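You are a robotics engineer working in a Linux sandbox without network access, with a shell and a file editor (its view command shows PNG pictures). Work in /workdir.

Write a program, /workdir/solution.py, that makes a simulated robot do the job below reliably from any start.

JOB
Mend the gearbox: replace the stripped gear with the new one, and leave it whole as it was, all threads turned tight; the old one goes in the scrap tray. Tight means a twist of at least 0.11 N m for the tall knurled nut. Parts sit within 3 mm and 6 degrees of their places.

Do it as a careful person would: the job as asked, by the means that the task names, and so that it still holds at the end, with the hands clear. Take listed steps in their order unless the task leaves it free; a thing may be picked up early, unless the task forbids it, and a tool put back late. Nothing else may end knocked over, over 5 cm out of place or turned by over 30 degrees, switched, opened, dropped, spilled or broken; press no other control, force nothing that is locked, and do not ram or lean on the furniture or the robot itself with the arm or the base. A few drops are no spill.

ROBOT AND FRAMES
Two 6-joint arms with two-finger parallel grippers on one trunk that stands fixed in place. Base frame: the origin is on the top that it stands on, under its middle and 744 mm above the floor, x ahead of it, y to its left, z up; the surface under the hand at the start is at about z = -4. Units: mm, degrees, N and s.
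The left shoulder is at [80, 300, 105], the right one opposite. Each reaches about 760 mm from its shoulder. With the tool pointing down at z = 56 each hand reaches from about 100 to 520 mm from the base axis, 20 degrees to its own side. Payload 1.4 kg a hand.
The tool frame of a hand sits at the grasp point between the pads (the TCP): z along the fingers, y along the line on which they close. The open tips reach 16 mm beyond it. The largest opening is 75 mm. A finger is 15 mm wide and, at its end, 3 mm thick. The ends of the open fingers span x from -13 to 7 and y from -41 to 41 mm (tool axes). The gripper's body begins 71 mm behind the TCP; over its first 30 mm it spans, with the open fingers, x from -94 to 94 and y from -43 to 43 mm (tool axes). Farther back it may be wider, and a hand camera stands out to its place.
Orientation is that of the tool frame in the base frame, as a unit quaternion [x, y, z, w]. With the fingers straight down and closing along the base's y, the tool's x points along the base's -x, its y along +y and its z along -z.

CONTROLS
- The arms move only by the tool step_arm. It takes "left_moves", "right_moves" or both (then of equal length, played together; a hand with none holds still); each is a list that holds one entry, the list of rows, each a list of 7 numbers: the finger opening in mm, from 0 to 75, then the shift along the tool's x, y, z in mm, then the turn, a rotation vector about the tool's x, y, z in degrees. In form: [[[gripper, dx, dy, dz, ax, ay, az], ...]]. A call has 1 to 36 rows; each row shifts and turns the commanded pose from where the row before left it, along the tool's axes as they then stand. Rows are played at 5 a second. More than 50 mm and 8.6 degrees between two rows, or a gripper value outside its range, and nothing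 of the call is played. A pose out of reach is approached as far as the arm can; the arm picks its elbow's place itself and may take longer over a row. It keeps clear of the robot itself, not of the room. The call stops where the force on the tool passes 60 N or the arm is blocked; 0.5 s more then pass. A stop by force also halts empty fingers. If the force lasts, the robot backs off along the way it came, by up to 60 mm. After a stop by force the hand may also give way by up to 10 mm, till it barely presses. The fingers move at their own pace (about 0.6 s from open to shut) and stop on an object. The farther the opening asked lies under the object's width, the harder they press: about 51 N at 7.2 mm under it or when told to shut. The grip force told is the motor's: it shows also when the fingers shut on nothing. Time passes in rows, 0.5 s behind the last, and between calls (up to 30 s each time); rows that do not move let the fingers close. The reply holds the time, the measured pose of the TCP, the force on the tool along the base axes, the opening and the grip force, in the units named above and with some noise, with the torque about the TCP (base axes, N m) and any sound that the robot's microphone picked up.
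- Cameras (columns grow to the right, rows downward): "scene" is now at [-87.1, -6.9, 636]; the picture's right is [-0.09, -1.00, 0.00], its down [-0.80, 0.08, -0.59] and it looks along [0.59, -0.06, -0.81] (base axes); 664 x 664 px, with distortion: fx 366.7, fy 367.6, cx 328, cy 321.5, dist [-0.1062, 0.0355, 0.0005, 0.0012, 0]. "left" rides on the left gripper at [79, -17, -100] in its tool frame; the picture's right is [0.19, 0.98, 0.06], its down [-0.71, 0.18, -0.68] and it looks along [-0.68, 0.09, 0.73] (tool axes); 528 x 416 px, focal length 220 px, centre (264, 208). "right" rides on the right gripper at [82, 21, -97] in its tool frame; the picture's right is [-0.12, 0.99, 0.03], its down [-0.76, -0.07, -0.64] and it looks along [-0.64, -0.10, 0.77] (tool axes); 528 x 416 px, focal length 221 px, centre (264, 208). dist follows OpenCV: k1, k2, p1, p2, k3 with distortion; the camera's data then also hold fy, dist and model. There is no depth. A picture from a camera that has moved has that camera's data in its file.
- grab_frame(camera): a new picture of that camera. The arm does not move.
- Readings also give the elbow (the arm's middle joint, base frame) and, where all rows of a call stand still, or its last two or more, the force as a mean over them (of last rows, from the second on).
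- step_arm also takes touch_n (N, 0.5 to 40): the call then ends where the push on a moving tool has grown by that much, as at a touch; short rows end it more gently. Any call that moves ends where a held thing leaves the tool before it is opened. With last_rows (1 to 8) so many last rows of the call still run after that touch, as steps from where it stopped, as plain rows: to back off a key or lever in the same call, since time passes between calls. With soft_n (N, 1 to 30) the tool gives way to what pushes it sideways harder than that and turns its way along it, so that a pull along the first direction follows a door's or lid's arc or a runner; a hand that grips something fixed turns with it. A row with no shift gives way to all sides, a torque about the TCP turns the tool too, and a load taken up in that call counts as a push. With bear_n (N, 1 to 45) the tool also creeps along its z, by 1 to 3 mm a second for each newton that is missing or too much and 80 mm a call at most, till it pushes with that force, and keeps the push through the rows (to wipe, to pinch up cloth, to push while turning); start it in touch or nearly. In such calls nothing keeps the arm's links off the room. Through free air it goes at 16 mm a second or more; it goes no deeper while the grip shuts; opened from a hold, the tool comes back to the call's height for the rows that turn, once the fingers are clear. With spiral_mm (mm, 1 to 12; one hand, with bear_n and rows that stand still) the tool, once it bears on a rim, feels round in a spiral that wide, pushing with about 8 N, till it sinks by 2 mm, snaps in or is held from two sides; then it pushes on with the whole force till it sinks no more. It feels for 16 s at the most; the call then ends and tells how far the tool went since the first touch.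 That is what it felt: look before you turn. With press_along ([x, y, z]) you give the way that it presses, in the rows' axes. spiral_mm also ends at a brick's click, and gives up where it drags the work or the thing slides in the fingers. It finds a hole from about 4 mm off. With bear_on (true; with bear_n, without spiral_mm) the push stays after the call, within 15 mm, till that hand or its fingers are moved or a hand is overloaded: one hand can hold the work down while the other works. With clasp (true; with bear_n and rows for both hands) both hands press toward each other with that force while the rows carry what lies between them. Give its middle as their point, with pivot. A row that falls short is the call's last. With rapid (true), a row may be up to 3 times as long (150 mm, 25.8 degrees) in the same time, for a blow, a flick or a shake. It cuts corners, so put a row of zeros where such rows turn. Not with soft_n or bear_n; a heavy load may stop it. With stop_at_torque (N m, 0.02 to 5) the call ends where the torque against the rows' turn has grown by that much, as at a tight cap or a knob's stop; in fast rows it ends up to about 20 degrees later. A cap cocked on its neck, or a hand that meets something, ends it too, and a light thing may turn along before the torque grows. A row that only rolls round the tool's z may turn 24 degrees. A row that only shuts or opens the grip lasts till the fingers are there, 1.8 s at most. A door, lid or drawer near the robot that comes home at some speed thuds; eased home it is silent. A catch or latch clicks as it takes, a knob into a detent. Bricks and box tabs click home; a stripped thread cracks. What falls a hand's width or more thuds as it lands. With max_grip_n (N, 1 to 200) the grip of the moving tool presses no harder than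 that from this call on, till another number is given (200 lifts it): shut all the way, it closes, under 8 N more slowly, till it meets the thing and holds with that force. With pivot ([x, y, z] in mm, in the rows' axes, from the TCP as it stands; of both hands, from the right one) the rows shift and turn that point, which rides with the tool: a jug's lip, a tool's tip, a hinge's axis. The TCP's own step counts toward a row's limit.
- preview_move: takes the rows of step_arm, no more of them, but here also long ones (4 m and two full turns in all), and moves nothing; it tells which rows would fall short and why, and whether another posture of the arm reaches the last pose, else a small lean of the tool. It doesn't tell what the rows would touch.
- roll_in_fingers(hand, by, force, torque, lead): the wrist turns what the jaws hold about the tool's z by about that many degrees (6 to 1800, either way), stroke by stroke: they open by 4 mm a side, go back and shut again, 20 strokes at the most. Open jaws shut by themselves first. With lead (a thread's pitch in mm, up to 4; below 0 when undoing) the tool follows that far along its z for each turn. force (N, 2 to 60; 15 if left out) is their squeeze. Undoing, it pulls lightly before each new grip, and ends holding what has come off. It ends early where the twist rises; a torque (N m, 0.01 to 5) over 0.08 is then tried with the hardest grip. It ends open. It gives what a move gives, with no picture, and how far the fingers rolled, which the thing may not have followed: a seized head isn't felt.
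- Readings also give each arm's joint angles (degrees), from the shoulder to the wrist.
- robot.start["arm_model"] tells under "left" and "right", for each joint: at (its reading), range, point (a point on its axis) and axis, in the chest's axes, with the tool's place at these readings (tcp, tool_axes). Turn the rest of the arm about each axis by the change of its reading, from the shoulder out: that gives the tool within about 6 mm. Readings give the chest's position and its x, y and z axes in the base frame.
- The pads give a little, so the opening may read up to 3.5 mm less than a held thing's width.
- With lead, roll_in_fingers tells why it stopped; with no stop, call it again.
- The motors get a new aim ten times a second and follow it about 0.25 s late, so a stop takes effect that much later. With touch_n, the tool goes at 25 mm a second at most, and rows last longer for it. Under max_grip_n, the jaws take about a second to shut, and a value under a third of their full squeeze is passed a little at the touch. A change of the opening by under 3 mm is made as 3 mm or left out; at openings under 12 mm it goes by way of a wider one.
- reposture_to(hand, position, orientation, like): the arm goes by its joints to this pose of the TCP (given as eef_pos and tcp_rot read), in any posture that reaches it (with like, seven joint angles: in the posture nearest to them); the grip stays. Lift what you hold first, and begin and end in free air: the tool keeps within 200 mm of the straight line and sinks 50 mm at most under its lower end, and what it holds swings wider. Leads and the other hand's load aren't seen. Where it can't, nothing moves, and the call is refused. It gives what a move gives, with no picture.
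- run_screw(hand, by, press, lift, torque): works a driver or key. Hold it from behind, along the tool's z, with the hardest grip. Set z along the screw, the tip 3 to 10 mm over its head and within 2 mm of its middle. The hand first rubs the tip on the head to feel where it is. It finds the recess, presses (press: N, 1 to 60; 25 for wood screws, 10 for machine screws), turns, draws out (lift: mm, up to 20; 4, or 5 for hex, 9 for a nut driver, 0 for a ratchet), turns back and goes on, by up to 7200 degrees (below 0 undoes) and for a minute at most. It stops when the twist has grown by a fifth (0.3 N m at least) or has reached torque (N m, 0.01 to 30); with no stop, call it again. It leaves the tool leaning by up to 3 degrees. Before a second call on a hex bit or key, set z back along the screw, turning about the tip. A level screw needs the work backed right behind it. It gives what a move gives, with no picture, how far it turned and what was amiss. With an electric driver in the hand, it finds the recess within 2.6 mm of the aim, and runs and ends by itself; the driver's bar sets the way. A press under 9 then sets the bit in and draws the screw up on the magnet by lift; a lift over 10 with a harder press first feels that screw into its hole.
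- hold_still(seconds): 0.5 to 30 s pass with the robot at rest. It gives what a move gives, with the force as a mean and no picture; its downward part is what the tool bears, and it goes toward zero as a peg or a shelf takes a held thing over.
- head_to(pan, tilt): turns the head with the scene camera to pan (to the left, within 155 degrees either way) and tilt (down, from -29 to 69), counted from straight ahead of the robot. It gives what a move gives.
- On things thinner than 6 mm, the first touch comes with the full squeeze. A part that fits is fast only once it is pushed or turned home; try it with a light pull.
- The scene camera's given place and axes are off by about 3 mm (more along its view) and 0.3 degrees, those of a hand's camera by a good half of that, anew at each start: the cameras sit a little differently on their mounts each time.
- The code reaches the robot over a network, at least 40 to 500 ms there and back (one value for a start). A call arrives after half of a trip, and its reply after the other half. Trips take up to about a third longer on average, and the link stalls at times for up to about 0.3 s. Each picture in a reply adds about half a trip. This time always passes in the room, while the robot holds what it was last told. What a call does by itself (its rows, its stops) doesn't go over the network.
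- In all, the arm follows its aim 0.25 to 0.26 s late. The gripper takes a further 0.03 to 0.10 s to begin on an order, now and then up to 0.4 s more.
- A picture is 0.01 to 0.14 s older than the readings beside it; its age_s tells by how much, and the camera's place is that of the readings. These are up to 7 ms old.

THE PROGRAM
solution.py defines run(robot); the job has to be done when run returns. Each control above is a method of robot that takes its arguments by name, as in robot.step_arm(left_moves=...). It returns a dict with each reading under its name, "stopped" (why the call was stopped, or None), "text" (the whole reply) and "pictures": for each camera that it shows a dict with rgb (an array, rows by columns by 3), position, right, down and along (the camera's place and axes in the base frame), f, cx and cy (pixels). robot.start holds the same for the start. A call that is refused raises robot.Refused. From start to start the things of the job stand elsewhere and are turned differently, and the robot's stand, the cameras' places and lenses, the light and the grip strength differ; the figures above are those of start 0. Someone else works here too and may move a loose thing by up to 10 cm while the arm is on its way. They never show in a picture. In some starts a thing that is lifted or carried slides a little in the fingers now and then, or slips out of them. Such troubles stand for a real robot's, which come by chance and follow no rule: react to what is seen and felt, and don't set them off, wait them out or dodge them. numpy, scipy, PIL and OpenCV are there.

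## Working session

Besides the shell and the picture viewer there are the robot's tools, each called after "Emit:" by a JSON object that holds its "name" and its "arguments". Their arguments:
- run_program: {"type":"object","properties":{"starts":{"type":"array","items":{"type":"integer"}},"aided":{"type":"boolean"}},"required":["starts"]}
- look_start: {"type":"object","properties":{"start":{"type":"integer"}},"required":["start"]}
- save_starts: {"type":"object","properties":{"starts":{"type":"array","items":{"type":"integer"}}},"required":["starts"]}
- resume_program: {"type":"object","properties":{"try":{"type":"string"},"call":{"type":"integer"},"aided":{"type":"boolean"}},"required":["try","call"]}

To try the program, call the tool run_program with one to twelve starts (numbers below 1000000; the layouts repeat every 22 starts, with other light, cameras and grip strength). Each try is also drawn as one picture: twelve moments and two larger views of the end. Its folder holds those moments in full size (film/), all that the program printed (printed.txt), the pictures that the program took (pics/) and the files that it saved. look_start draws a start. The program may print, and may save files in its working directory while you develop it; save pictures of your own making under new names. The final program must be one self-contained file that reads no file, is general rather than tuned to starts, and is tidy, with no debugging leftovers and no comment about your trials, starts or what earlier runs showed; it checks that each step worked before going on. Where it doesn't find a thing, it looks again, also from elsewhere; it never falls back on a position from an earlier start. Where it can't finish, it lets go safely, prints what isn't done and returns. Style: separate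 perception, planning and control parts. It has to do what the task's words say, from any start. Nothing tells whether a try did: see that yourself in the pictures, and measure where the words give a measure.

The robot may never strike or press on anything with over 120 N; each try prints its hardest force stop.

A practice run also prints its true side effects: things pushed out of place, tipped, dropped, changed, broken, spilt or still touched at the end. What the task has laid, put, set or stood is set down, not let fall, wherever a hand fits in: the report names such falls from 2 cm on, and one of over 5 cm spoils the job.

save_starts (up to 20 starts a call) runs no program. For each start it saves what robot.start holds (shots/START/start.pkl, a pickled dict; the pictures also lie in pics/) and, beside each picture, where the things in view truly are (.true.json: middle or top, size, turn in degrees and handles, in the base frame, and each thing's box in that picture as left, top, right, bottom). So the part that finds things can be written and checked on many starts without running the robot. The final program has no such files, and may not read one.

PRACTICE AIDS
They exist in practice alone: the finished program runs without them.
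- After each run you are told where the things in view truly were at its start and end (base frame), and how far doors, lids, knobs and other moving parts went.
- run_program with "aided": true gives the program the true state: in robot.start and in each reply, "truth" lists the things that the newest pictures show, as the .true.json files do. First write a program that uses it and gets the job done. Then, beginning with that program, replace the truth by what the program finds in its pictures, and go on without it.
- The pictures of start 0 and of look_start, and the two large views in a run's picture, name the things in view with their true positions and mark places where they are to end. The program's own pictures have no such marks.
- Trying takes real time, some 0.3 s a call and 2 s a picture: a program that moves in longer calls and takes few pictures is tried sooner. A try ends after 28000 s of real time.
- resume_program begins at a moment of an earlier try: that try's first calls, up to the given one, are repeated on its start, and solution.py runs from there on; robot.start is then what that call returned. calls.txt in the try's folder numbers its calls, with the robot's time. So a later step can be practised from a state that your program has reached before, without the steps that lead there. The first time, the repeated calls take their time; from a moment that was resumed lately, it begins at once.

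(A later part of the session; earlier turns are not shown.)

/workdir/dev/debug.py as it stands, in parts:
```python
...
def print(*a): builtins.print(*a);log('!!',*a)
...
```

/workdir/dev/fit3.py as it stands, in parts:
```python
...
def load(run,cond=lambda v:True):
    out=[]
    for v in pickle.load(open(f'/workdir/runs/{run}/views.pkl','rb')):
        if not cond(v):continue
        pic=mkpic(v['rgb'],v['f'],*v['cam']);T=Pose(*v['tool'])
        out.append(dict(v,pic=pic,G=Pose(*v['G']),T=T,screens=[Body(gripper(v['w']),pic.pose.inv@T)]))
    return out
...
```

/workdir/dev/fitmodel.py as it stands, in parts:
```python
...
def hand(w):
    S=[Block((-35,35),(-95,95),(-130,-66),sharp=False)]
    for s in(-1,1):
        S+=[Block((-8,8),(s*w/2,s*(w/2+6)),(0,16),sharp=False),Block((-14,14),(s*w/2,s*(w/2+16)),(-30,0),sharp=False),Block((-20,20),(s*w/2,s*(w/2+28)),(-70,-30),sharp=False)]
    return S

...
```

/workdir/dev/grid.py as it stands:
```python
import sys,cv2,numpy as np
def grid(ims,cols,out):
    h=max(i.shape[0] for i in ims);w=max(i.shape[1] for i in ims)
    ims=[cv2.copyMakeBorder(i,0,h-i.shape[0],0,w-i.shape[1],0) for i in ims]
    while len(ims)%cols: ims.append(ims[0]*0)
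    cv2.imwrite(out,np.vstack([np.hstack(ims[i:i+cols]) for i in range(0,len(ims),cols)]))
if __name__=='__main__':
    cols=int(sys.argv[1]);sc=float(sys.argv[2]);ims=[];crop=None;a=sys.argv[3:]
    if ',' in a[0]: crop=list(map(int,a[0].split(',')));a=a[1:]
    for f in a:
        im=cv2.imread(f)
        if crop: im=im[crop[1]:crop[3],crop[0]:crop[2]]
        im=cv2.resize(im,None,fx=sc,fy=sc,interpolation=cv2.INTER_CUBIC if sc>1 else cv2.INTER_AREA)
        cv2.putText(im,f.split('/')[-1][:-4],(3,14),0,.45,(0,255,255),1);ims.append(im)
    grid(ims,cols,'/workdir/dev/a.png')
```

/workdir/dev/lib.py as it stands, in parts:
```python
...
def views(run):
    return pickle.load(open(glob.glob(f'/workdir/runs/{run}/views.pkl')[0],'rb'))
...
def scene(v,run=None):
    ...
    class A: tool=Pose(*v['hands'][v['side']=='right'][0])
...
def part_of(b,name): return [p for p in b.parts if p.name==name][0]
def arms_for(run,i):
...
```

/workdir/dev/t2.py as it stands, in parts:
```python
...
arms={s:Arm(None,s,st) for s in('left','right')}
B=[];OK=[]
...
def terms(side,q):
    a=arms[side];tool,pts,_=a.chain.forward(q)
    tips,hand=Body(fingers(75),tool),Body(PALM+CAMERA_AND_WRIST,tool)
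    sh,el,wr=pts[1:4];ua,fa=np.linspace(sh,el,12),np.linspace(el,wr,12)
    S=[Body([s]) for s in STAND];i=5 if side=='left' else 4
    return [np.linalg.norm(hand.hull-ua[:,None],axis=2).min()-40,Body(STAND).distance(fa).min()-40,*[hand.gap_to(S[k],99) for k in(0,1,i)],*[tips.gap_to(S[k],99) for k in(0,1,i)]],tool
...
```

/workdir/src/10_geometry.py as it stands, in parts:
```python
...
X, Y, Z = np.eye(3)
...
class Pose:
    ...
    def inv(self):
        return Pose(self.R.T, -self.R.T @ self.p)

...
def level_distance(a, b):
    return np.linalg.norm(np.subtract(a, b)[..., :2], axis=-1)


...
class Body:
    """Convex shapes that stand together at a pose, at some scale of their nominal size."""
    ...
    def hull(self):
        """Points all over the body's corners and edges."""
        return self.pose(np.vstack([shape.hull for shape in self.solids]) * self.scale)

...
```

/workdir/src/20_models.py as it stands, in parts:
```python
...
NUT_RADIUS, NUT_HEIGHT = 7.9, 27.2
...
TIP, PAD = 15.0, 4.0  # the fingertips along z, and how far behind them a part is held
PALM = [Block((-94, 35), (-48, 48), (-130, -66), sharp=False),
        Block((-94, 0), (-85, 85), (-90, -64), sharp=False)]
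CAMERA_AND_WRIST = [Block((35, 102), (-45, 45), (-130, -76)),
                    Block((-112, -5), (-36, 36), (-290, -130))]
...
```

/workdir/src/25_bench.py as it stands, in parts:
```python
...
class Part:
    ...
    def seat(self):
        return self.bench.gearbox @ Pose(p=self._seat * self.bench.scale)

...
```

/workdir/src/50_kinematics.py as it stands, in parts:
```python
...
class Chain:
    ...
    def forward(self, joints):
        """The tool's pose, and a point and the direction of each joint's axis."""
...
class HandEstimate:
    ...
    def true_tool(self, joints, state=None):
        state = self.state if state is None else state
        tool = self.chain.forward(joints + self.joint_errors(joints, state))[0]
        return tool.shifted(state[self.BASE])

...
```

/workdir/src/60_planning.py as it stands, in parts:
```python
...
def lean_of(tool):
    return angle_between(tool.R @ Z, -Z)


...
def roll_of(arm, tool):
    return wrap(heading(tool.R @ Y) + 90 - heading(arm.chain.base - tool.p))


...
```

```bash
cd /workdir/dev; cat >> t2.py <<'E'
print()
B.append(('left',np.array([116.7,-22.89,134.01,69.05,91.94,-50.78])))
for side,q in B:
    t,tool=terms(side,q)
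    if min(t)>-3:
        a=arms[side];pts=a.chain.forward(q)[1];ua=np.linspace(pts[1],pts[2],12);hand=Body(PALM+CAMERA_AND_WRIST,tool)
        d=np.linalg.norm(hand.hull-ua[:,None],axis=2);i,j=np.unravel_index(d.argmin(),d.shape)
        print(side,np.array(t),tool.p,'%.0f'%roll_of(a,tool),'lean %.0f'%lean_of(tool),q,'r %.0f'%level_distance(tool.p,a.chain.base),i,tool.inv(hand.hull[j]),'wrist',pts[3]-pts[1],pts[4]-pts[1])
print(arms['left'].chain.points)
E
python t2.py | sed -n '/^$/,$p'
```

```text
right [22. 69. 33. 32. 23. 30. 23. 42.] [ 107. -133.   18.] -72 lean 24 [ 83. -21. 145.  51. 114.  80.] r 173 0 [  0. -85. -90.] wrist [ 17. 141. 157.] [ 23. 185.  85.]
right [26. 50.  4.  7. 28. 20. 18. 46.] [   0. -140.   12.] -97 lean 12 [ 85. -12. 145.  51.  79.  71.] r 171 0 [ -5. -85. -90.] wrist [ 14. 163. 135.] [ 17. 198.  58.]
right [31. 47. 29.  2. 25. 30. 27. 37.] [  77. -141.   35.] 65 lean 0 [ 96. -16. 139.  57.  90. -52.] r 160 0 [  0.  85. -70.] wrist [-18. 162. 171.] [-22. 202.  97.]
right [ 24. 113.  59.  39.  14.  68.  52.  14.] [  58. -165.   76.] -67 lean 12 [ 67. -17. 133.  72.  82.  43.] r 135 1 [  0. -85. -64.] wrist [ 66. 157. 198.] [ 77. 183. 119.]
left [ 4. 81. 45. -0.  3. 29. 23. 99.] [97. 95. 41.] -6 lean 24 [ 79. -25. 144.  37.  87.  -6.] r 209 0 [ 102.  -20. -130.] wrist [  26. -129.  174.] [  38. -194.  122.]
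right [33. 41. 22. 23. 32. 34. 37. 50.] [ 170. -146.   27.] 111 lean 24 [ 88. -10. 145.  51. 113. -76.] r 189 0 [-37.  85. -90.] wrist [  5. 168. 129.] [  6. 200.  52.]
left [ 6. 79. 99. 99. -2. 99. 99. 77.] [223. 275.  12.] 1 lean 0 [  9.  -8. 139.  49.  90.   1.] r 165 0 [102.   0. -76.] wrist [187. -28. 147.] [226. -34.  73.]
left [17. 89. 49. 24. 15. 46. 29. 29.] [ 58. 140.  55.] 86 lean 0 [ 76. -22. 138.  63.  90.  71.] r 160 0 [  0.  85. -64.] wrist [  37. -144.  190.] [  47. -182.  116.]
left [17. 73. 26. 24. 19. 26. 28. 38.] [  8. 144.  17.] -103 lean 12 [ 111.  -20.  145.   57.   78. -100.] r 165 0 [-47. -85. -90.] wrist [ -53. -136.  158.] [ -66. -170.   82.]
left [-0. 78. 61. 38.  3. 77. 48. 21.] [-50. 210.  28.] 91 lean 0 [123. -25. 146.  59.  90.  73.] r 143 0 [  0.  85. -84.] wrist [ -71. -108.  163.] [ -93. -141.   89.]
right [31. 53. 45. 23. 29. 58. 51. 32.] [ 120. -162.   46.] 66 lean 12 [ 88. -11. 136.  63.  98. -44.] r 150 0 [  0.  85. -64.] wrist [  7. 185. 167.] [  9. 214.  88.]
left [16. 79. 67. 28.  5. 57. 30. 16.] [ 95. 152.  73.] -99 lean 0 [ 93. -27. 137.  70.  90. -82.] r 152 0 [-26. -85. -64.] wrist [  -8. -131.  209.] [ -10. -171.  135.]
right [79. 74. 18. -2. 79. 17. 24. 65.] [104. -80.  12.] 94 lean 12 [ 81.  -5. 135.  51.  78. -92.] r 225 0 [-37.  85. -90.] wrist [ 32. 202. 152.] [ 39. 240.  78.]
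right [ 1. 79. 43. 39.  1. 61. 49. 99.] [ 143. -110.   31.] 2 lean 24 [ 66. -25. 146.  35.  89.  -2.] r 207 0 [ 102.   10. -130.] wrist [ 53. 118. 163.] [ 80. 179. 112.]
left [14. 95. 59. 31.  9. 53. 35. 19.] [ 19. 153.  65.] -91 lean 0 [122. -25. 138.  67.  90. -75.] r 153 0 [ -5. -85. -64.] wrist [ -72. -118.  200.] [ -93. -152.  126.]
right [20. 77. 33. -1. 12. 31. 13. 42.] [  36. -151.   66.] -48 lean 12 [ 83.  -8. 129.  69.  84.  31.] r 150 2 [102. -45. -76.] wrist [ 24. 202. 187.] [ 27. 228. 107.]
left [  4. 108.  52.  38.   4.  47.  43.  21.] [ 17. 152.  58.] -109 lean 0 [123. -28. 141.  67.  90. -92.] r 154 0 [-47. -85. -64.] wrist [ -68. -106.  193.] [ -89. -139.  119.]
right [ 8. 85. 69. 10. -3. 37. 31. 73.] [ 44. -98.  62.] 7 lean 24 [ 94. -28. 141.  44.  87.  -7.] r 203 1 [ 102.   20. -130.] wrist [ -8. 125. 195.] [-12. 191. 143.]
right [18. 77. 69. 13.  8. 52. 38. 18.] [  77. -146.   73.] 85 lean 12 [ 87. -26. 135.  69.  78. -81.] r 155 0 [ -0.  85. -64.] wrist [  8. 133. 214.] [ 10. 175. 141.]
left [18. 67. 60. 11. 12. 43. 22. 18.] [ 71. 145.  66.] -83 lean 0 [101. -23. 136.  67.  90. -68.] r 156 0 [  0. -85. -64.] wrist [ -29. -144.  202.] [ -36. -183.  128.]
right [18. 67. 75. 61. 18. 80. 69. 36.] [ 171. -170.   16.] 108 lean 0 [ 64. -20. 146.  54.  90. -94.] r 171 0 [-57.  85. -90.] wrist [ 62. 128. 151.] [ 79. 164.  77.]
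left [ 1. 86. 54. 58.  0. 58. 55. 18.] [126. 164.  32.] 73 lean 24 [ 75. -28. 146.  59. 114.  82.] r 151 0 [  0.  85. -84.] wrist [  32. -117.  171.] [  44. -159.   99.]
right [ 2. 84. 33. 35.  0. 54. 47. 80.] [ 134. -152.   24.] 10 lean 0 [ 66.  -9. 137.  53.  90.  -8.] r 166 0 [102.  30. -76.] wrist [ 78. 172. 160.] [ 95. 208.  86.]
right [21. 75. 20. 16. 23. 29. 23. 41.] [  40. -134.   26.] 98 lean 0 [112. -20. 144.  56.  90. -83.] r 167 0 [-26.  85. -90.] wrist [-55. 136. 161.] [-70. 172.  87.]
left [23. 62. 42. 16. 19. 65. 65. 30.] [167. 187.  15.] -87 lean 24 [ 80.  -3. 142.  55. 109. -51.] r 156 0 [  0. -85. -84.] wrist [  32. -189.  115.] [  36. -208.   34.]
left [25. 81. 70. 20. 13. 54. 35. 14.] [ 33. 158.  77.] -67 lean 2 [117. -23. 134.  69.  92. -51.] r 145 0 [  0. -85. -64.] wrist [ -66. -132.  211.] [ -84. -167.  137.]
[[ 60. 300.  64.]
 [ 80. 300. 105.]
 [195. 299. 343.]
 [447. 298. 349.]
 [485. 297. 274.]
 [444. 297. 240.]]
```

```bash
cd /workdir/dev; python - <<'E'
import pickle,re
out,st=pickle.load(open('/workdir/runs/015_start32/pv.pkl','rb'))
n=0
for s,p,t in out:
    if 'fall short' in t and '36 (' not in t: n+=1;print(t[:260]) if n<6 else 0
print(n)
E
grep -n "tighten\|tight\|confirm\|stance" ../runs/014_start26/log.txt | tail -30 | cut -c1-200
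```

```text
left hand would fall short: row 21 (row 21: the arm would meet the robot's body; short by 10.0 mm and 3.0 degrees; another posture of the arm reaches the last pose)
left hand would fall short: row 24, 25, 26, 27, 28, 29, 30, 31, 32, 33 (row 24: the arm would meet the robot's body; short by 11.0 mm and 3.0 degrees; another posture of the arm reaches the last pose)
left hand would fall short: row 29 (row 29: the arm would meet the robot's body; short by 9.0 mm and 2.0 degrees; another posture of the arm reaches the last pose)
right hand would fall short: row 30, 31, 32 (row 30: the arm would meet the robot's body; short by 4.0 mm and 1.0 degrees; another posture of the arm reaches the last pose)
4
81: 237  359s    confirm new gear moved [ 0.7  0.6  0.1 -0.   0.  -0. ] 
91: 261  385s   confirm new gear moved [-0.1  0.6  0.7 -0.2 -0.4  0. ] 
96: 263  389s    confirm lid moved [-0.4 -0.2  0.2  0.   0.   0. ] 
106: 288  416s   confirm lid moved [-0.  -0.2  0.5  0.4  0.2  0. ] 
111: 290  418s    confirm inner nut moved [ 0.3 -0.3  0.  -0.  -0.  -0. ] 
121: 317  447s   confirm inner nut moved [-0.2  0.2  2.5  0.   0.3  0. ] 
122: 317  447s  tighten inner nut
123: 317  447s   stance left 17 lean 0 
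127: 580  750s   confirm inner nut moved [ 0.8  0.3  0.4 -0.1  0.1  0. ] 
128: 580  750s  !! Trouble: the inner nut isn't tight on the lid.
131: 583  753s  tighten inner nut
132: 583  753s   stance left 17 lean 0 
136: 860 1065s   confirm inner nut moved [ 0.9  0.2  0.4 -0.1  0.2 -0. ] 
137: 860 1065s  !! Trouble: the inner nut isn't tight on the lid.
140: 863 1069s  tighten inner nut
141: 863 1069s   stance left 17 lean 0 
145:1124 1372s   confirm inner nut moved [ 0.7  0.2  0.4 -0.1  0.2 -0. ] 
146:1124 1372s  !! Trouble: the inner nut isn't tight on the lid.
149:1127 1376s  tighten inner nut
150:1127 1376s   stance left 17 lean 0 
154:1383 1676s   confirm inner nut moved [ 0.5  0.2  0.3 -0.1  0.1 -0. ] 
155:1383 1676s  !! Trouble: the inner nut isn't tight on the lid.
158:1386 1680s  tighten inner nut
159:1386 1680s   stance left 17 lean 0 
163:1653 1987s   confirm inner nut moved [ 0.3  0.2  0.4 -0.1  0.   0. ] 
164:1653 1987s  !! Trouble: the inner nut isn't tight on the lid.
167:1656 1990s  tighten inner nut
168:1656 1990s   stance left 17 lean 0 
172:1925 2299s   confirm inner nut moved [ 0.6  0.2 -0.1 -0.1  0.2  0. ] 
173:1925 2299s  !! Trouble: the inner nut isn't tight on the lid.
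```

```bash
cd /workdir/dev; cat > tq.py <<'E'
import pickle,sys,numpy as np,glob
import cv2
runs=sys.argv[1:]
ims=[]
for r in runs:
    H=pickle.load(open(glob.glob(f'/workdir/runs/{r}/hist.pkl')[0],'rb'))
    im=np.full((150,1400,3),255,np.uint8);Y=lambda t:int(120-t*220)
    for t in(0,.11,.2,.3,.4): cv2.line(im,(0,Y(t)),(1400,Y(t)),(200,200,200) if t!=.11 else (0,200,0),1)
    x=0;last=None
    for h0,h in zip(H,H[1:]):
        if not h[1].startswith('tighten'): continue
        if h[1]!=last: x+=10;cv2.line(im,(x,0),(x,150),(0,0,0),1);last=h[1]
        k=int(np.abs(h[2][1][1]-h0[2][1][1]).max()>np.abs(h[2][0][1]-h0[2][0][1]).max()) if max(np.abs(h[2][j][1]-h0[2][j][1]).max() for j in(0,1))>0 else k
        q,t,w,tq=h[2][k];x+=3
        cv2.circle(im,(x,max(2,Y(tq[2]))),2,(0,0,255) if w<19 else (255,0,0),-1)
    cv2.putText(im,r,(1200,14),0,.5,(0,0,0),1);ims.append(im)
cv2.imwrite('a.png',np.vstack(ims))
E
python tq.py 014_start26 014_start28 014_start21 014_start23 014_start27 014_start31 014_start33 014_start35 014_start39
```

```text
(no output)
```

View /workdir/dev/a.png

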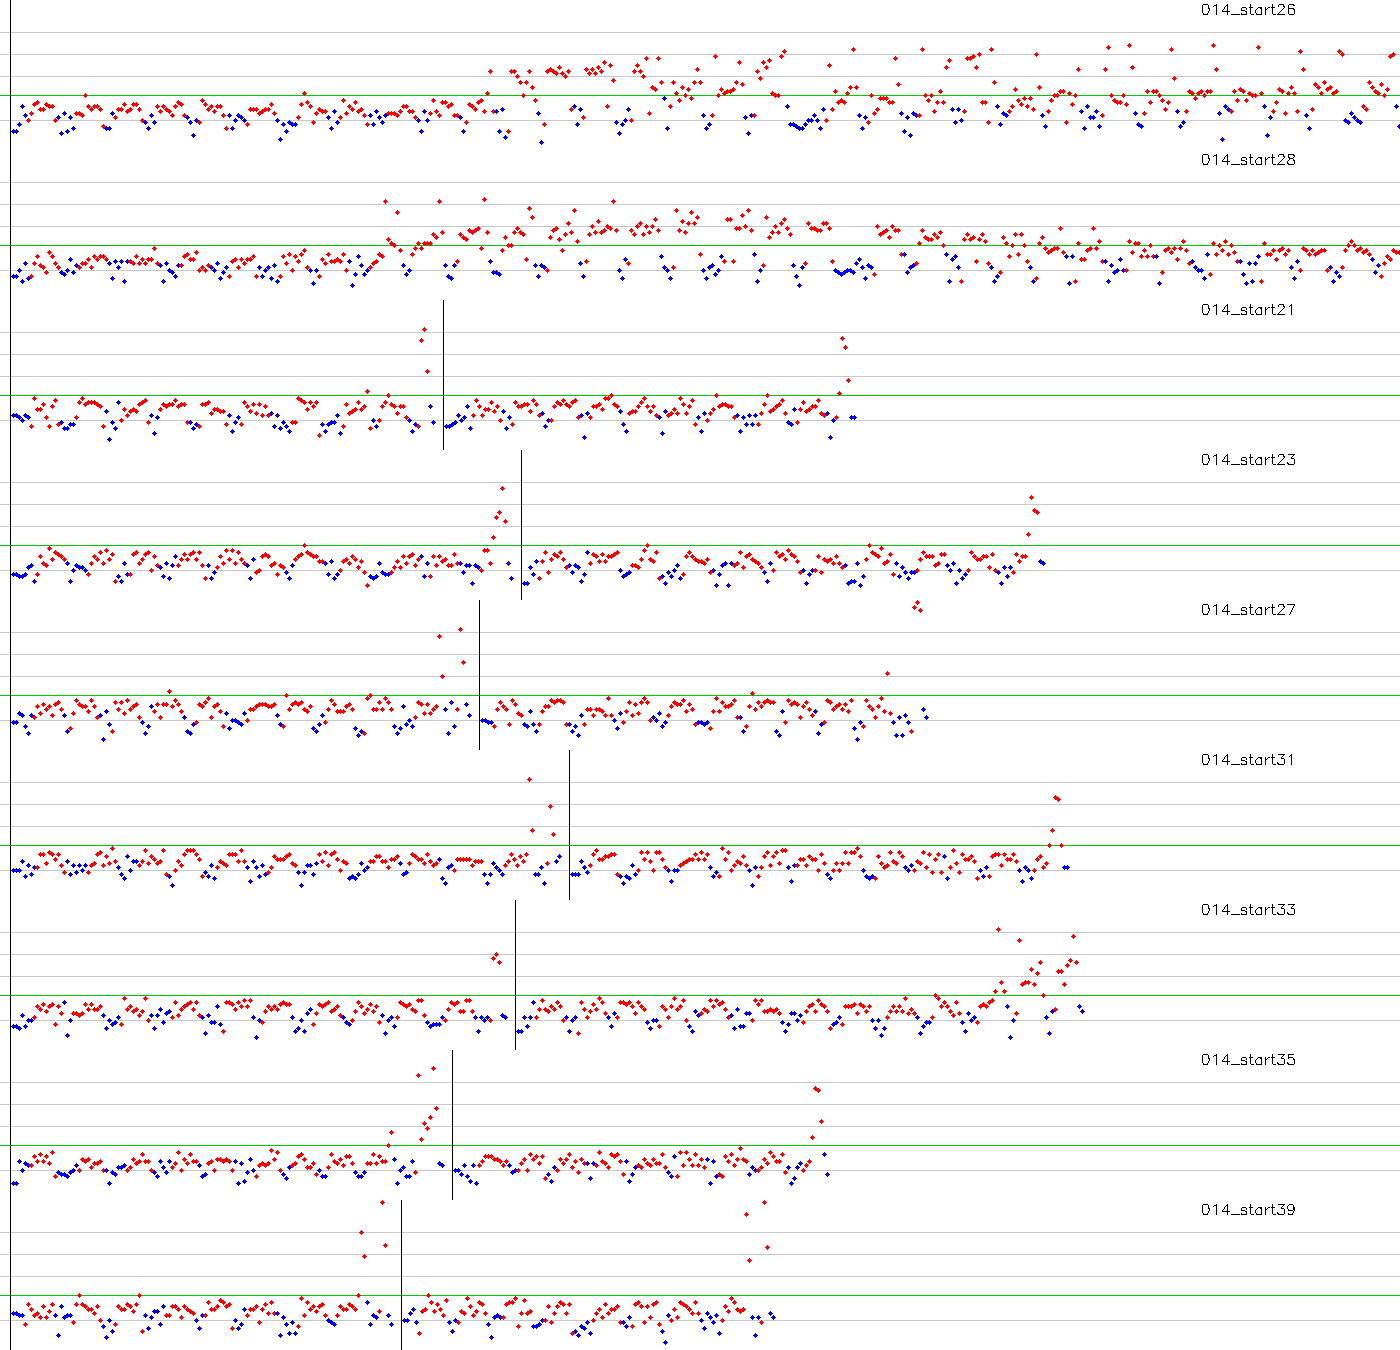

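```bash
cd /workdir/dev; grep -h "  >" ../runs/014_start{26,28}/log.txt | cut -c12-150 | sort | uniq -c; cat > t3.py <<'E'
from lib import *
run=sys.argv[1];a,b=map(int,sys.argv[2:4])
H=pickle.load(open(f'/workdir/runs/{run}/hist.pkl','rb'))
V=views(run);i=max(k for k,v in enumerate(V) if v['n']<=a)
arms=arms_for(run,i);k=int(V[i]['side']=='right');A=arms[k];pic,B=scene(V[i]);nut=part_of(B,sys.argv[4] if len(sys.argv)>4 else 'inner nut')
np.set_printoptions(precision=1)
for h in H[a:b]:
    q,t,w,tq=h[2][k];T=A.estimate.true_tool(q);M=A.estimate.true_tool(t)
    print(h[0],'j6 %.0f lag %.2f'%(q[5],t[5]-q[5]),'w',w,'tq %.2f'%tq[2],'nut in tool',T.inv(nut.seat(Z*(NUT_HEIGHT-PAD)*B.scale)),'in aim',M.inv(nut.seat(Z*(NUT_HEIGHT-PAD)*B.scale)))
E
grep -n "tighten" ../runs/014_start28/log.txt | head -3
```

```text
132: 343  566s  tighten inner nut
141: 625  981s  tighten inner nut
150: 893 1378s  tighten inner nut
```

```bash
cd /workdir/dev; python t3.py 014_start28 455 510; echo; python t3.py 014_start28 720 745
```

```text
456 j6 -114 lag -0.04 w 27.6 tq 0.04 nut in tool [ 0.4 -0.3 12.4] in aim [-0.4 -0.1 11.8]
457 j6 112 lag -0.16 w 27.6 tq -0.07 nut in tool [-1.1 -1.2 13. ] in aim [-1.1 -0.3 11.9]
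458 j6 112 lag 0.29 w 27.6 tq -0.02 nut in tool [ 1.7  0.2 10.9] in aim [ 0.2  0.4 11.9]
459 j6 112 lag 0.07 w 27.6 tq 0.06 nut in tool [ 0.2  0.7 12.1] in aim [-1.1 -0.3 11.9]
460 j6 112 lag 0.03 w 27.6 tq 0.02 nut in tool [-0.  -0.2 11.5] in aim [-1.1 -0.3 11.9]
461 j6 112 lag -0.14 w 27.6 tq -0.02 nut in tool [-0.7 -0.  10.9] in aim [-1.1 -0.3 11.9]
462 j6 112 lag 0.36 w 27.6 tq 0.00 nut in tool [-1.5 -1.3 11.5] in aim [-1.1 -0.3 11.9]
463 j6 112 lag 0.14 w 13.6 tq 0.01 nut in tool [-1.7 -0.9 11.7] in aim [-1.1 -0.3 11.9]
464 j6 82 lag -0.16 w 13.6 tq 0.03 nut in tool [-0.8 -0.8 10.7] in aim [ 0.4  0.3 11.8]
465 j6 53 lag 0.13 w 13.6 tq 0.04 nut in tool [-1.8 -0.2 10.7] in aim [-0.8  0.8 11.7]
466 j6 26 lag -0.06 w 13.6 tq 0.07 nut in tool [-1.5  0.9 11.1] in aim [-0.3  1.1 11.6]
467 j6 -1 lag -0.26 w 13.6 tq 0.06 nut in tool [-0.5  1.1 11. ] in aim [ 0.3  1.1 11.5]
468 j6 -26 lag -1.38 w 13.6 tq 0.31 nut in tool [ 0.9  1.1 11.1] in aim [ 0.8  0.9 11.4]
469 j6 -40 lag -0.67 w 13.6 tq 0.14 nut in tool [ 1.4  0.6 11.1] in aim [ 1.   0.6 11.4]
470 j6 -68 lag -0.54 w 13.6 tq 0.12 nut in tool [ 1.6 -0.2 10.8] in aim [ 1.2  0.1 11.3]
471 j6 -97 lag -0.69 w 13.6 tq 0.11 nut in tool [ 1.8 -1.  10.3] in aim [ 1.1 -0.5 11.3]
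472 j6 -113 lag -1.11 w 13.6 tq 0.26 nut in tool [0.5 0.2 9.5] in aim [-0.4 -0.1 11.3]
473 j6 -113 lag -1.03 w 13.6 tq 0.09 nut in tool [ 0.8 -1.5 10.9] in aim [ 0.9 -0.8 11.3]
474 j6 -114 lag -0.07 w 27.6 tq 0.02 nut in tool [ 0.5 -1.9 10.6] in aim [ 0.9 -0.8 11.3]
475 j6 112 lag -0.11 w 27.6 tq -0.02 nut in tool [-1.6 -0.1 12.3] in aim [-1.1 -0.3 11.3]
476 j6 112 lag 0.27 w 27.6 tq 0.00 nut in tool [ 0.4  0.2 11.2] in aim [ 0.2  0.4 11.3]
477 j6 112 lag 0.40 w 13.6 tq 0.07 nut in tool [ 0.4 -0.4 11. ] in aim [ 0.2  0.4 11.3]
478 j6 97 lag -0.18 w 13.6 tq 0.10 nut in tool [ 1.7 -0.8 10.3] in aim [ 0.3  0.4 11.3]
479 j6 67 lag -0.39 w 13.6 tq 0.12 nut in tool [-0.9 -0.5  9.3] in aim [-1.   0.5 11.3]
480 j6 40 lag -0.72 w 13.6 tq 0.10 nut in tool [-0.6  0.4  9.1] in aim [-0.6  1.  11.2]
481 j6 13 lag -0.95 w 13.6 tq 0.12 nut in tool [-0.3  1.2  8.9] in aim [-0.   1.1 11.2]
482 j6 -14 lag -0.56 w 13.6 tq 0.12 nut in tool [1.1 1.5 9.4] in aim [ 0.5  1.  11.2]
483 j6 -40 lag -1.08 w 13.8 tq 0.12 nut in tool [1.3 0.6 9.1] in aim [ 1.   0.6 11.2]
484 j6 -68 lag -0.85 w 13.6 tq 0.16 nut in tool [ 1.3 -0.6  9.2] in aim [ 1.2  0.1 11.2]
485 j6 -98 lag -0.55 w 13.6 tq 0.15 nut in tool [2.2 0.1 9.2] in aim [ 1.1 -0.5 11.2]
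486 j6 -112 lag -1.60 w 13.6 tq 0.31 nut in tool [ 0.4 -0.3  9.1] in aim [-0.4 -0.1 11.2]
487 j6 -112 lag -1.56 w 13.6 tq 0.17 nut in tool [-0.7 -0.2 10.1] in aim [-0.4 -0.1 11.2]
488 j6 -113 lag -0.32 w 27.6 tq 0.02 nut in tool [-0.7 -0.7  9.8] in aim [-0.4 -0.1 11.2]
489 j6 112 lag -0.25 w 27.6 tq -0.03 nut in tool [-1.7 -0.1 11.2] in aim [-1.1 -0.3 11.3]
490 j6 112 lag 0.42 w 27.6 tq -0.04 nut in tool [ 0.9 -0.6 10.5] in aim [ 0.2  0.4 11.3]
491 j6 112 lag -0.24 w 27.6 tq 0.02 nut in tool [ 0.3  0.1 11.6] in aim [-1.1 -0.3 11.3]
492 j6 112 lag -0.24 w 13.6 tq 0.04 nut in tool [-0.5 -1.  11.1] in aim [-1.1 -0.3 11.3]
493 j6 97 lag -0.47 w 13.6 tq 0.16 nut in tool [ 1.5 -0.7 10. ] in aim [ 0.3  0.4 11.3]
494 j6 68 lag -0.75 w 13.8 tq 0.15 nut in tool [-0.3 -0.8  9.8] in aim [-1.   0.5 11.3]
495 j6 40 lag -0.67 w 13.6 tq 0.14 nut in tool [-0.3  0.5  9.5] in aim [-0.6  1.  11.2]
496 j6 13 lag -0.85 w 13.6 tq 0.18 nut in tool [-0.1  1.   9.4] in aim [-0.   1.1 11.2]
497 j6 -13 lag -0.68 w 13.8 tq 0.17 nut in tool [1.1 1.  9.2] in aim [ 0.5  1.  11.2]
498 j6 -40 lag -0.59 w 13.6 tq 0.18 nut in tool [1.1 0.8 8.9] in aim [ 1.   0.6 11.2]
499 j6 -68 lag -0.66 w 13.8 tq 0.19 nut in tool [ 1.8 -0.2  9.4] in aim [ 1.2  0.1 11.2]
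500 j6 -97 lag -0.79 w 13.8 tq 0.10 nut in tool [ 1.8 -1.   9. ] in aim [ 1.1 -0.5 11.2]
501 j6 -112 lag -1.34 w 13.6 tq 0.32 nut in tool [-0.  -0.1  9. ] in aim [-0.4 -0.1 11.2]
502 j6 -113 lag -1.10 w 13.6 tq 0.17 nut in tool [-0.7 -0.2  9.5] in aim [-0.4 -0.1 11.2]
503 j6 -113 lag -0.21 w 27.6 tq 0.04 nut in tool [-1.5 -0.6  9.9] in aim [-0.4 -0.1 11.2]
504 j6 112 lag 0.22 w 27.6 tq -0.01 nut in tool [-0.6  0.4 12.1] in aim [-1.1 -0.3 11.3]
505 j6 112 lag 0.08 w 27.6 tq -0.01 nut in tool [ 1.1  1.3 11.8] in aim [ 0.2  0.4 11.3]
506 j6 112 lag -0.40 w 27.6 tq -0.02 nut in tool [-1.1 -0.3 10.9] in aim [-1.1 -0.3 11.3]
507 j6 112 lag -0.15 w 13.6 tq 0.09 nut in tool [-1.  -1.1 10.9] in aim [-1.1 -0.3 11.3]
508 j6 97 lag -0.78 w 13.8 tq 0.15 nut in tool [ 1.3 -0.8 10. ] in aim [ 0.3  0.4 11.3]
509 j6 67 lag -0.18 w 13.8 tq 0.11 nut in tool [-0.7 -0.6  9.3] in aim [-1.   0.5 11.3]
510 j6 40 lag -0.46 w 13.8 tq 0.11 nut in tool [-0.5  0.3  9.1] in aim [-0.6  1.  11.2]

721 j6 54 lag -0.70 w 13.6 tq 0.08 nut in tool [-0.9  0.1  9.4] in aim [-1.3  0.7 11. ]
722 j6 26 lag -0.32 w 13.6 tq 0.12 nut in tool [-0.2  1.4  9.4] in aim [-0.8  1.3 11. ]
723 j6 -1 lag -0.25 w 13.6 tq 0.12 nut in tool [0.7 1.4 9.3] in aim [-0.1  1.5 11. ]
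724 j6 -27 lag -0.85 w 13.6 tq 0.06 nut in tool [1.7 0.9 8.9] in aim [ 0.7  1.3 11. ]
725 j6 -54 lag -0.52 w 13.6 tq 0.09 nut in tool [2.6 0.2 9.2] in aim [ 1.3  0.8 11. ]
726 j6 -83 lag -0.32 w 13.6 tq 0.06 nut in tool [ 2.  -0.2  8.9] in aim [ 1.5  0.1 11. ]
727 j6 -113 lag -0.30 w 13.6 tq 0.11 nut in tool [ 0.1 -0.6  9. ] in aim [ 0.  0. 11.]
728 j6 -114 lag -0.08 w 13.6 tq 0.06 nut in tool [ 0.7 -1.1 10. ] in aim [ 1.3 -0.7 11. ]
729 j6 -114 lag 0.38 w 27.6 tq 0.06 nut in tool [ 0.1 -1.2 10.4] in aim [ 1.3 -0.7 11. ]
730 j6 112 lag 0.21 w 27.6 tq -0.06 nut in tool [-0.3  0.3 11.1] in aim [-1.3 -0.8 11. ]
731 j6 112 lag -0.06 w 13.6 tq -0.01 nut in tool [-1.  -0.8 11. ] in aim [-1.3 -0.8 11. ]
732 j6 82 lag -0.51 w 13.6 tq 0.09 nut in tool [ 0.6 -1.5  9.5] in aim [-0. -0. 11.]
733 j6 53 lag -0.21 w 13.6 tq 0.10 nut in tool [-0.8  0.1  9.1] in aim [-1.3  0.7 11. ]
734 j6 26 lag -0.24 w 13.6 tq 0.08 nut in tool [-0.6  0.8  9.1] in aim [-0.8  1.3 11. ]
735 j6 -1 lag -0.31 w 13.6 tq 0.10 nut in tool [0.5 1.3 9. ] in aim [-0.1  1.5 11. ]
736 j6 -27 lag -0.45 w 13.6 tq 0.05 nut in tool [1.9 1.4 8.9] in aim [ 0.7  1.3 11. ]
737 j6 -54 lag -0.57 w 13.6 tq 0.10 nut in tool [2.1 0.  9.2] in aim [ 1.3  0.8 11. ]
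738 j6 -82 lag -0.75 w 13.6 tq 0.13 nut in tool [ 1.3 -0.1  9. ] in aim [ 1.5  0.1 11. ]
739 j6 -113 lag -0.71 w 13.6 tq 0.09 nut in tool [-0.1 -0.8  9.3] in aim [ 0.  0. 11.]
740 j6 -113 lag -0.28 w 13.6 tq 0.03 nut in tool [-0.4 -0.9  9.9] in aim [ 0.  0. 11.]
741 j6 -113 lag -0.33 w 27.6 tq 0.04 nut in tool [-0.6 -1.1 11.5] in aim [ 0.  0. 11.]
742 j6 112 lag 0.36 w 27.6 tq 0.01 nut in tool [-0.3  0.3 12.3] in aim [-1.3 -0.8 11. ]
743 j6 112 lag 0.36 w 27.6 tq 0.00 nut in tool [-1.3 -0.1 12. ] in aim [-1.3 -0.8 11. ]
744 j6 112 lag 0.39 w 27.6 tq 0.00 nut in tool [-1.7 -0.2 10.9] in aim [-1.3 -0.8 11. ]
745 j6 113 lag -0.47 w 27.6 tq -0.04 nut in tool [-1.5 -1.9 10.8] in aim [-1.3 -0.8 11. ]
```

```bash
cd /workdir; sed -n 476,479p runs/014_start28/calls.txt | cut -c1-200; grep -n "stance" runs/014_start28/log.txt | head -4; cat > solution.py <<'E'
import numpy as np
from scipy.spatial.transform import Rotation as Ro
def run(robot):
    import glob
    S='left' if robot.start['left_width']<20 else 'right'
    st={'R':Ro.from_quat(robot.start[S+'_tcp_rot']),'c':0}
    def go(rows,**k):
        r=robot.step_arm(**{S+'_moves':[rows]},**k)
        st['c']+=sum(x[6] for x in rows)
        a=(st['R'].inv()*Ro.from_quat(r[S+'_tcp_rot'])).as_rotvec(degrees=True)[2]
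        print('%.1f cmd %.1f got %.2f tq %.2f w %.1f f %.0f'%(r['clock'],st['c'],a,r[S+'_wrist_torque'][2],r[S+'_width'],r[S+'_finger_force']),r['stopped'] or '')
    def hold(t):
        r=robot.hold_still(seconds=t);a=(st['R'].inv()*Ro.from_quat(r[S+'_tcp_rot'])).as_rotvec(degrees=True)[2]
        print('   hold got %.2f tq %.2f'%(a,r[S+'_wrist_torque'][2]))
    for i in range(14): go([[0,0,0,0,0,0,1]])
    hold(.5);hold(1);hold(2)
    for i in range(4): go([[0,0,0,0,0,0,3]])
    for i in range(3): go([[0,0,0,0,0,0,8]])
    for i in range(3): go([[0,0,0,0,0,0,1]]*6)
    print('deeper')
    go([[28,0,0,0,0,0,0]]*2);go([[28,0,0,.6,0,0,-6.8]]*10);go([[0,0,0,0,0,0,0]]*2)
    for i in range(14): go([[0,0,0,0,0,0,1]])
    hold(.5);hold(1);hold(2)
    for i in range(4): go([[0,0,0,0,0,0,3]])
    for i in range(3): go([[0,0,0,0,0,0,8]])
    for i in range(3): go([[0,0,0,0,0,0,1]]*6)
E
```

```text
476 758.9 s step_arm
477 760.4 s step_arm
478 761.4 s step_arm
479 762.8 s step_arm
6:   8   15s    stance left 17 lean 0 
22:  79  141s    stance left 17 lean 0 
133: 343  566s   stance left 17 lean 0 
142: 625  981s   stance left 17 lean 0 
```

Emit:
{"name": "resume_program", "arguments": {"try": "014_start28", "call": 477}}

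```text
start 28: the program ran to its end; ended at 838 s after 57 calls; force stops 0; side effects: sg nut is still touched; picture: runs/016_start28/film.png
truly, at the start (base frame, mm): new gear middle [240.0, -34.0, 8.0], turned 72.0 degrees; gearbox lid middle [321.0, 46.0, 77.0], turned -87.0 degrees; tall knurled nut middle [319.0, 92.0, 80.0], turned -87.0 degrees; tall knurled nut middle [323.0, 0.0, 80.0], turned 19.0 degrees; scrap top [427.0, -179.0, 0.0], turned -93.0 degrees; scrap tray middle [427.0, -179.0, 9.0], turned -93.0 degrees; gearbox leaflet middle [577.0, 192.0, 131.0], turned -91.0 degrees
truly, at the end (base frame, mm): gearbox lid middle [320.0, 46.0, 77.0], turned -87.0 degrees; tall knurled nut middle [319.0, 92.0, 80.0], turned -111.0 degrees; tall knurled nut middle [178.0, -50.0, 10.0], turned -124.0 degrees; stripped gear middle [428.0, -179.0, 12.0], turned -114.0 degrees; scrap top [427.0, -179.0, 0.0], turned -93.0 degrees; scrap tray middle [427.0, -179.0, 9.0], turned -93.0 degrees; gearbox leaflet middle [577.0, 192.0, 131.0], turned -91.0 degrees
761.4 cmd 1.0 got 0.00 tq 0.08 w 13.6 f 51 
762.6 cmd 2.0 got 0.48 tq 0.15 w 13.6 f 51 
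763.7 cmd 3.0 got 1.14 tq 0.22 w 13.6 f 51 
764.8 cmd 4.0 got 2.77 tq 0.14 w 13.6 f 51 
766.0 cmd 5.0 got 3.25 tq 0.19 w 13.6 f 51 
767.0 cmd 6.0 got 4.40 tq 0.17 w 13.8 f 51 
768.0 cmd 7.0 got 5.54 tq 0.27 w 13.8 f 51 
769.1 cmd 8.0 got 6.53 tq 0.18 w 13.8 f 51 
770.2 cmd 9.0 got 7.36 tq 0.14 w 13.8 f 51 
771.3 cmd 10.0 got 8.67 tq 0.18 w 13.8 f 51 
772.3 cmd 11.0 got 9.33 tq 0.10 w 13.8 f 51 
773.4 cmd 12.0 got 11.15 tq 0.18 w 13.8 f 51 
774.5 cmd 13.0 got 12.13 tq 0.20 w 13.8 f 51 
775.6 cmd 14.0 got 12.63 tq 0.16 w 13.8 f 51 
   hold got 12.95 tq 0.03
   hold got 13.05 tq 0.08
   hold got 13.21 tq 0.05
782.8 cmd 17.0 got 16.20 tq 0.07 w 13.6 f 51 
783.9 cmd 20.0 got 19.23 tq 0.07 w 13.6 f 51 
785.0 cmd 23.0 got 22.16 tq 0.10 w 13.6 f 50 
786.0 cmd 26.0 got 24.56 tq 0.20 w 13.6 f 51 
787.3 cmd 34.0 got 31.59 tq 0.34 w 13.6 f 50 
788.4 cmd 42.0 got 40.34 tq 0.17 w 13.8 f 51 
789.5 cmd 50.0 got 48.50 tq 0.11 w 13.6 f 51 
791.6 cmd 56.0 got 54.14 tq 0.06 w 13.6 f 51 
793.6 cmd 62.0 got 59.40 tq 0.34 w 13.6 f 51 
795.7 cmd 68.0 got 65.55 tq 0.18 w 13.8 f 51 
deeper
797.2 cmd 68.0 got 67.16 tq 0.01 w 27.8 f 0 
800.1 cmd 0.0 got -0.01 tq -0.07 w 27.6 f 0 
801.5 cmd 0.0 got -0.02 tq 0.05 w 14.0 f 51 
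802.6 cmd 1.0 got 0.23 tq 0.07 w 14.0 f 52 
803.6 cmd 2.0 got 0.39 tq 0.15 w 14.0 f 50 
804.7 cmd 3.0 got 0.88 tq 0.30 w 14.0 f 51 
806.1 cmd 4.0 got 2.18 tq 0.25 w 14.0 f 51 
807.1 cmd 5.0 got 3.33 tq 0.15 w 14.0 f 51 
808.2 cmd 6.0 got 4.39 tq 0.10 w 14.0 f 51 
809.4 cmd 7.0 got 5.38 tq 0.11 w 14.0 f 51 
810.5 cmd 8.0 got 6.68 tq 0.25 w 14.0 f 51 
811.6 cmd 9.0 got 7.10 tq 0.15 w 14.0 f 51 
812.7 cmd 10.0 got 8.34 tq 0.17 w 14.0 f 52 
813.8 cmd 11.0 got 9.33 tq 0.19 w 14.2 f 51 
814.8 cmd 12.0 got 10.63 tq 0.17 w 14.2 f 51 
816.2 cmd 13.0 got 11.55 tq 0.05 w 14.0 f 51 
817.3 cmd 14.0 got 12.48 tq 0.12 w 14.0 f 51 
   hold got 12.48 tq 0.10
   hold got 12.54 tq 0.14
   hold got 12.54 tq 0.11
824.6 cmd 17.0 got 15.95 tq 0.08 w 14.0 f 50 
825.7 cmd 20.0 got 18.72 tq 0.08 w 14.0 f 51 
826.9 cmd 23.0 got 22.00 tq 0.03 w 14.0 f 51 
827.9 cmd 26.0 got 24.87 tq 0.09 w 14.0 f 51 
829.0 cmd 34.0 got 31.85 tq 0.30 w 14.0 f 51 
830.1 cmd 42.0 got 40.08 tq 0.24 w 14.2 f 51 
831.1 cmd 50.0 got 48.35 tq 0.06 w 14.0 f 51 
833.2 cmd 56.0 got 54.28 tq 0.17 w 14.0 f 51 
835.2 cmd 62.0 got 59.52 tq 0.21 w 14.0 f 51 
837.4 cmd 68.0 got 65.78 tq 0.15 w 14.0 f 50
```

```bash
cd /workdir/dev; grep -n -B12 -A3 -m1 "didn't meet" ../runs/014_start23/log.txt | cut -c1-200; grep -n "lower" ../runs/014_start23/log.txt | head -8; python - <<'E'
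import json,glob,numpy as np
for s in range(22):
    T=json.load(open(glob.glob(f'/workdir/shots/{s}/pics/*scene.true.json')[0]))
    T=T if isinstance(T,list) else T.get('things',T)
    o=[]
    for t in T:
        if 'centre' in t and any(k in t['name'] for k in('new gear','nut','tray')):
            c=np.array(t['centre']);o.append('%s (%.0f,%.0f) L%.0f R%.0f'%(t['name'].split()[-1],c[0],c[1],np.hypot(c[0]-60,c[1]-300),np.hypot(c[0]-60,c[1]+300)))
    print(s,' | '.join(o))
E
```

```text
50- 193  371s        sight lid 208 0.91 True [-0.   0.9 -0.2  0.1  0.   0.1]
51- 193  371s     confirm lid moved [-0.   0.9 -0.2  0.1  0.   0.1] 
52- 193  371s    _stand lid loose [ -10.4 -129.2   14. ] tilt 0 | true-est [-0.7 -0.1  1. ] tilt 0 w 24.8 
53- 193  371s  scrap stripped gear
54- 193  371s    grasp left lean 16 world 16 roll -89 at [321.1  68.7  52.1] 
55- 195  376s    look 12 left fix [-0.3 -0.1 -0.6 -0.   0.1  0.2] s 0.983 drift [-0.1 -0.4  0.5]
56- 200  386s   take stripped gear held [-11.9  -3.8  97.2] tilt 0 | true-est [ 0.6  0.6 -0.2] tilt 0 w 14.3 
57- 202  391s    look 13 left fix [-1.1 -0.5 -1.2 -0.   0.1 -0.2] s 0.982 drift [-0.2 -0.5 -0. ]
58- 202  391s      sight stripped gear 116 0.66 True [ 0.2  0.  -0.1 -0.   0.  -0. ]
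59- 202  391s      sight stripped gear 111 0.80 True [-1.1 -0.7 -2.4 -0.4  2.3 -0.2]
60- 202  391s   check_hold stripped gear held [186.6  60.9  52.6] tilt 5 | true-est [-0.   0.4  2.4] tilt 6 place [-5.9  0.2 27.9] 
61- 208  400s    lower 11.8 
62: 208  400s  !! Trouble: the stripped gear didn't meet the ground where it should.
63- 208  400s  recover
64- 210  403s  scrap stripped gear
65- 212  405s    look 14 left fix [ 1.7  1.   0.4 -0.1 -0.   0.2] s 0.983 drift [-0.3 -0.4  0.1]
15:  83  163s     lower 0.7 
31: 167  329s     lower -5.1 
47: 189  366s     lower 0.1 
61: 208  400s    lower 11.8 
69: 217  413s    lower 11.9 
77: 228  429s    lower -0.7 
103: 271  499s   lower -1.5 
118: 297  539s   lower 0.6 
0 gear (262,-15) L374 R349 | nut (332,169) L302 R542 | nut (321,79) L342 R460 | tray (388,-29) L465 R425
1 gear (214,-42) L375 R300 | nut (326,102) L332 R482 | nut (324,7) L394 R405 | tray (380,-131) L537 R362
2 gear (136,-21) L330 R289 | nut (225,94) L264 R427 | nut (232,1) L345 R347 | tray (335,-157) L533 R310
3 gear (88,-98) L399 R204 | nut (295,93) L313 R458 | nut (306,1) L387 R389 | tray (388,-82) L503 R394
4 gear (217,112) L245 R441 | nut (287,189) L253 R539 | nut (292,94) L310 R457 | tray (369,4) L428 R433
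5 gear (225,32) L315 R371 | nut (275,151) L262 R500 | nut (273,62) L319 R420 | tray (359,-94) L495 R363
6 gear (240,-34) L379 R321 | nut (319,92) L332 R470 | nut (323,0) L399 R399 | tray (427,-179) L603 R386
7 gear (367,88) L373 R495 | nut (270,163) L251 R508 | nut (267,68) L311 R422 | tray (369,-94) L501 R371
8 gear (172,-117) L432 R215 | nut (258,62) L310 R413 | nut (251,-31) L382 R330 | tray (290,-179) L531 R260
9 gear (225,-4) L346 R339 | nut (315,115) L315 R487 | nut (305,25) L368 R407 | tray (339,-98) L486 R344
10 gear (17,136) L170 R438 | nut (248,178) L224 R514 | nut (255,89) L287 R435 | tray (326,-26) L421 R382
11 gear (209,88) L259 R416 | nut (335,134) L321 R514 | nut (329,41) L373 R434 | tray (330,-128) L506 R320
12 gear (155,-85) L397 R235 | nut (320,157) L297 R526 | nut (321,66) L351 R450 | tray (418,-108) L543 R406
13 gear (134,24) L286 R332 | nut (293,74) L325 R441 | nut (298,-21) L400 R367 | tray (379,-154) L555 R351
14 gear (103,-8) L311 R295 | nut (217,99) L255 R429 | nut (208,8) L327 R342 | tray (271,-84) L438 R302
15 gear (167,-6) L324 R313 | nut (228,161) L218 R491 | nut (237,66) L293 R407 | tray (305,-20) L403 R372
16 gear (180,75) L255 R394 | nut (262,174) L238 R515 | nut (271,79) L306 R434 | tray (272,-48) L407 R329
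17 gear (172,-29) L348 R293 | nut (299,175) L270 R532 | nut (309,82) L331 R456 | tray (387,-30) L465 R424
18 gear (187,34) L295 R357 | nut (302,135) L293 R498 | nut (297,45) L348 R419 | tray (286,-58) L423 R331
19 gear (265,194) L231 R535 | nut (280,81) L310 R440 | nut (222,10) L332 R350 | tray (108,-126) L429 R180
20 gear (414,143) L387 R567 | nut (309,76) L335 R451 | nut (319,-18) L410 R383 | tray (434,-152) L587 R402
21 gear (230,-135) L467 R237 | nut (281,166) L258 R516 | nut (280,76) L314 R436 | tray (318,-15) L407 R384
```

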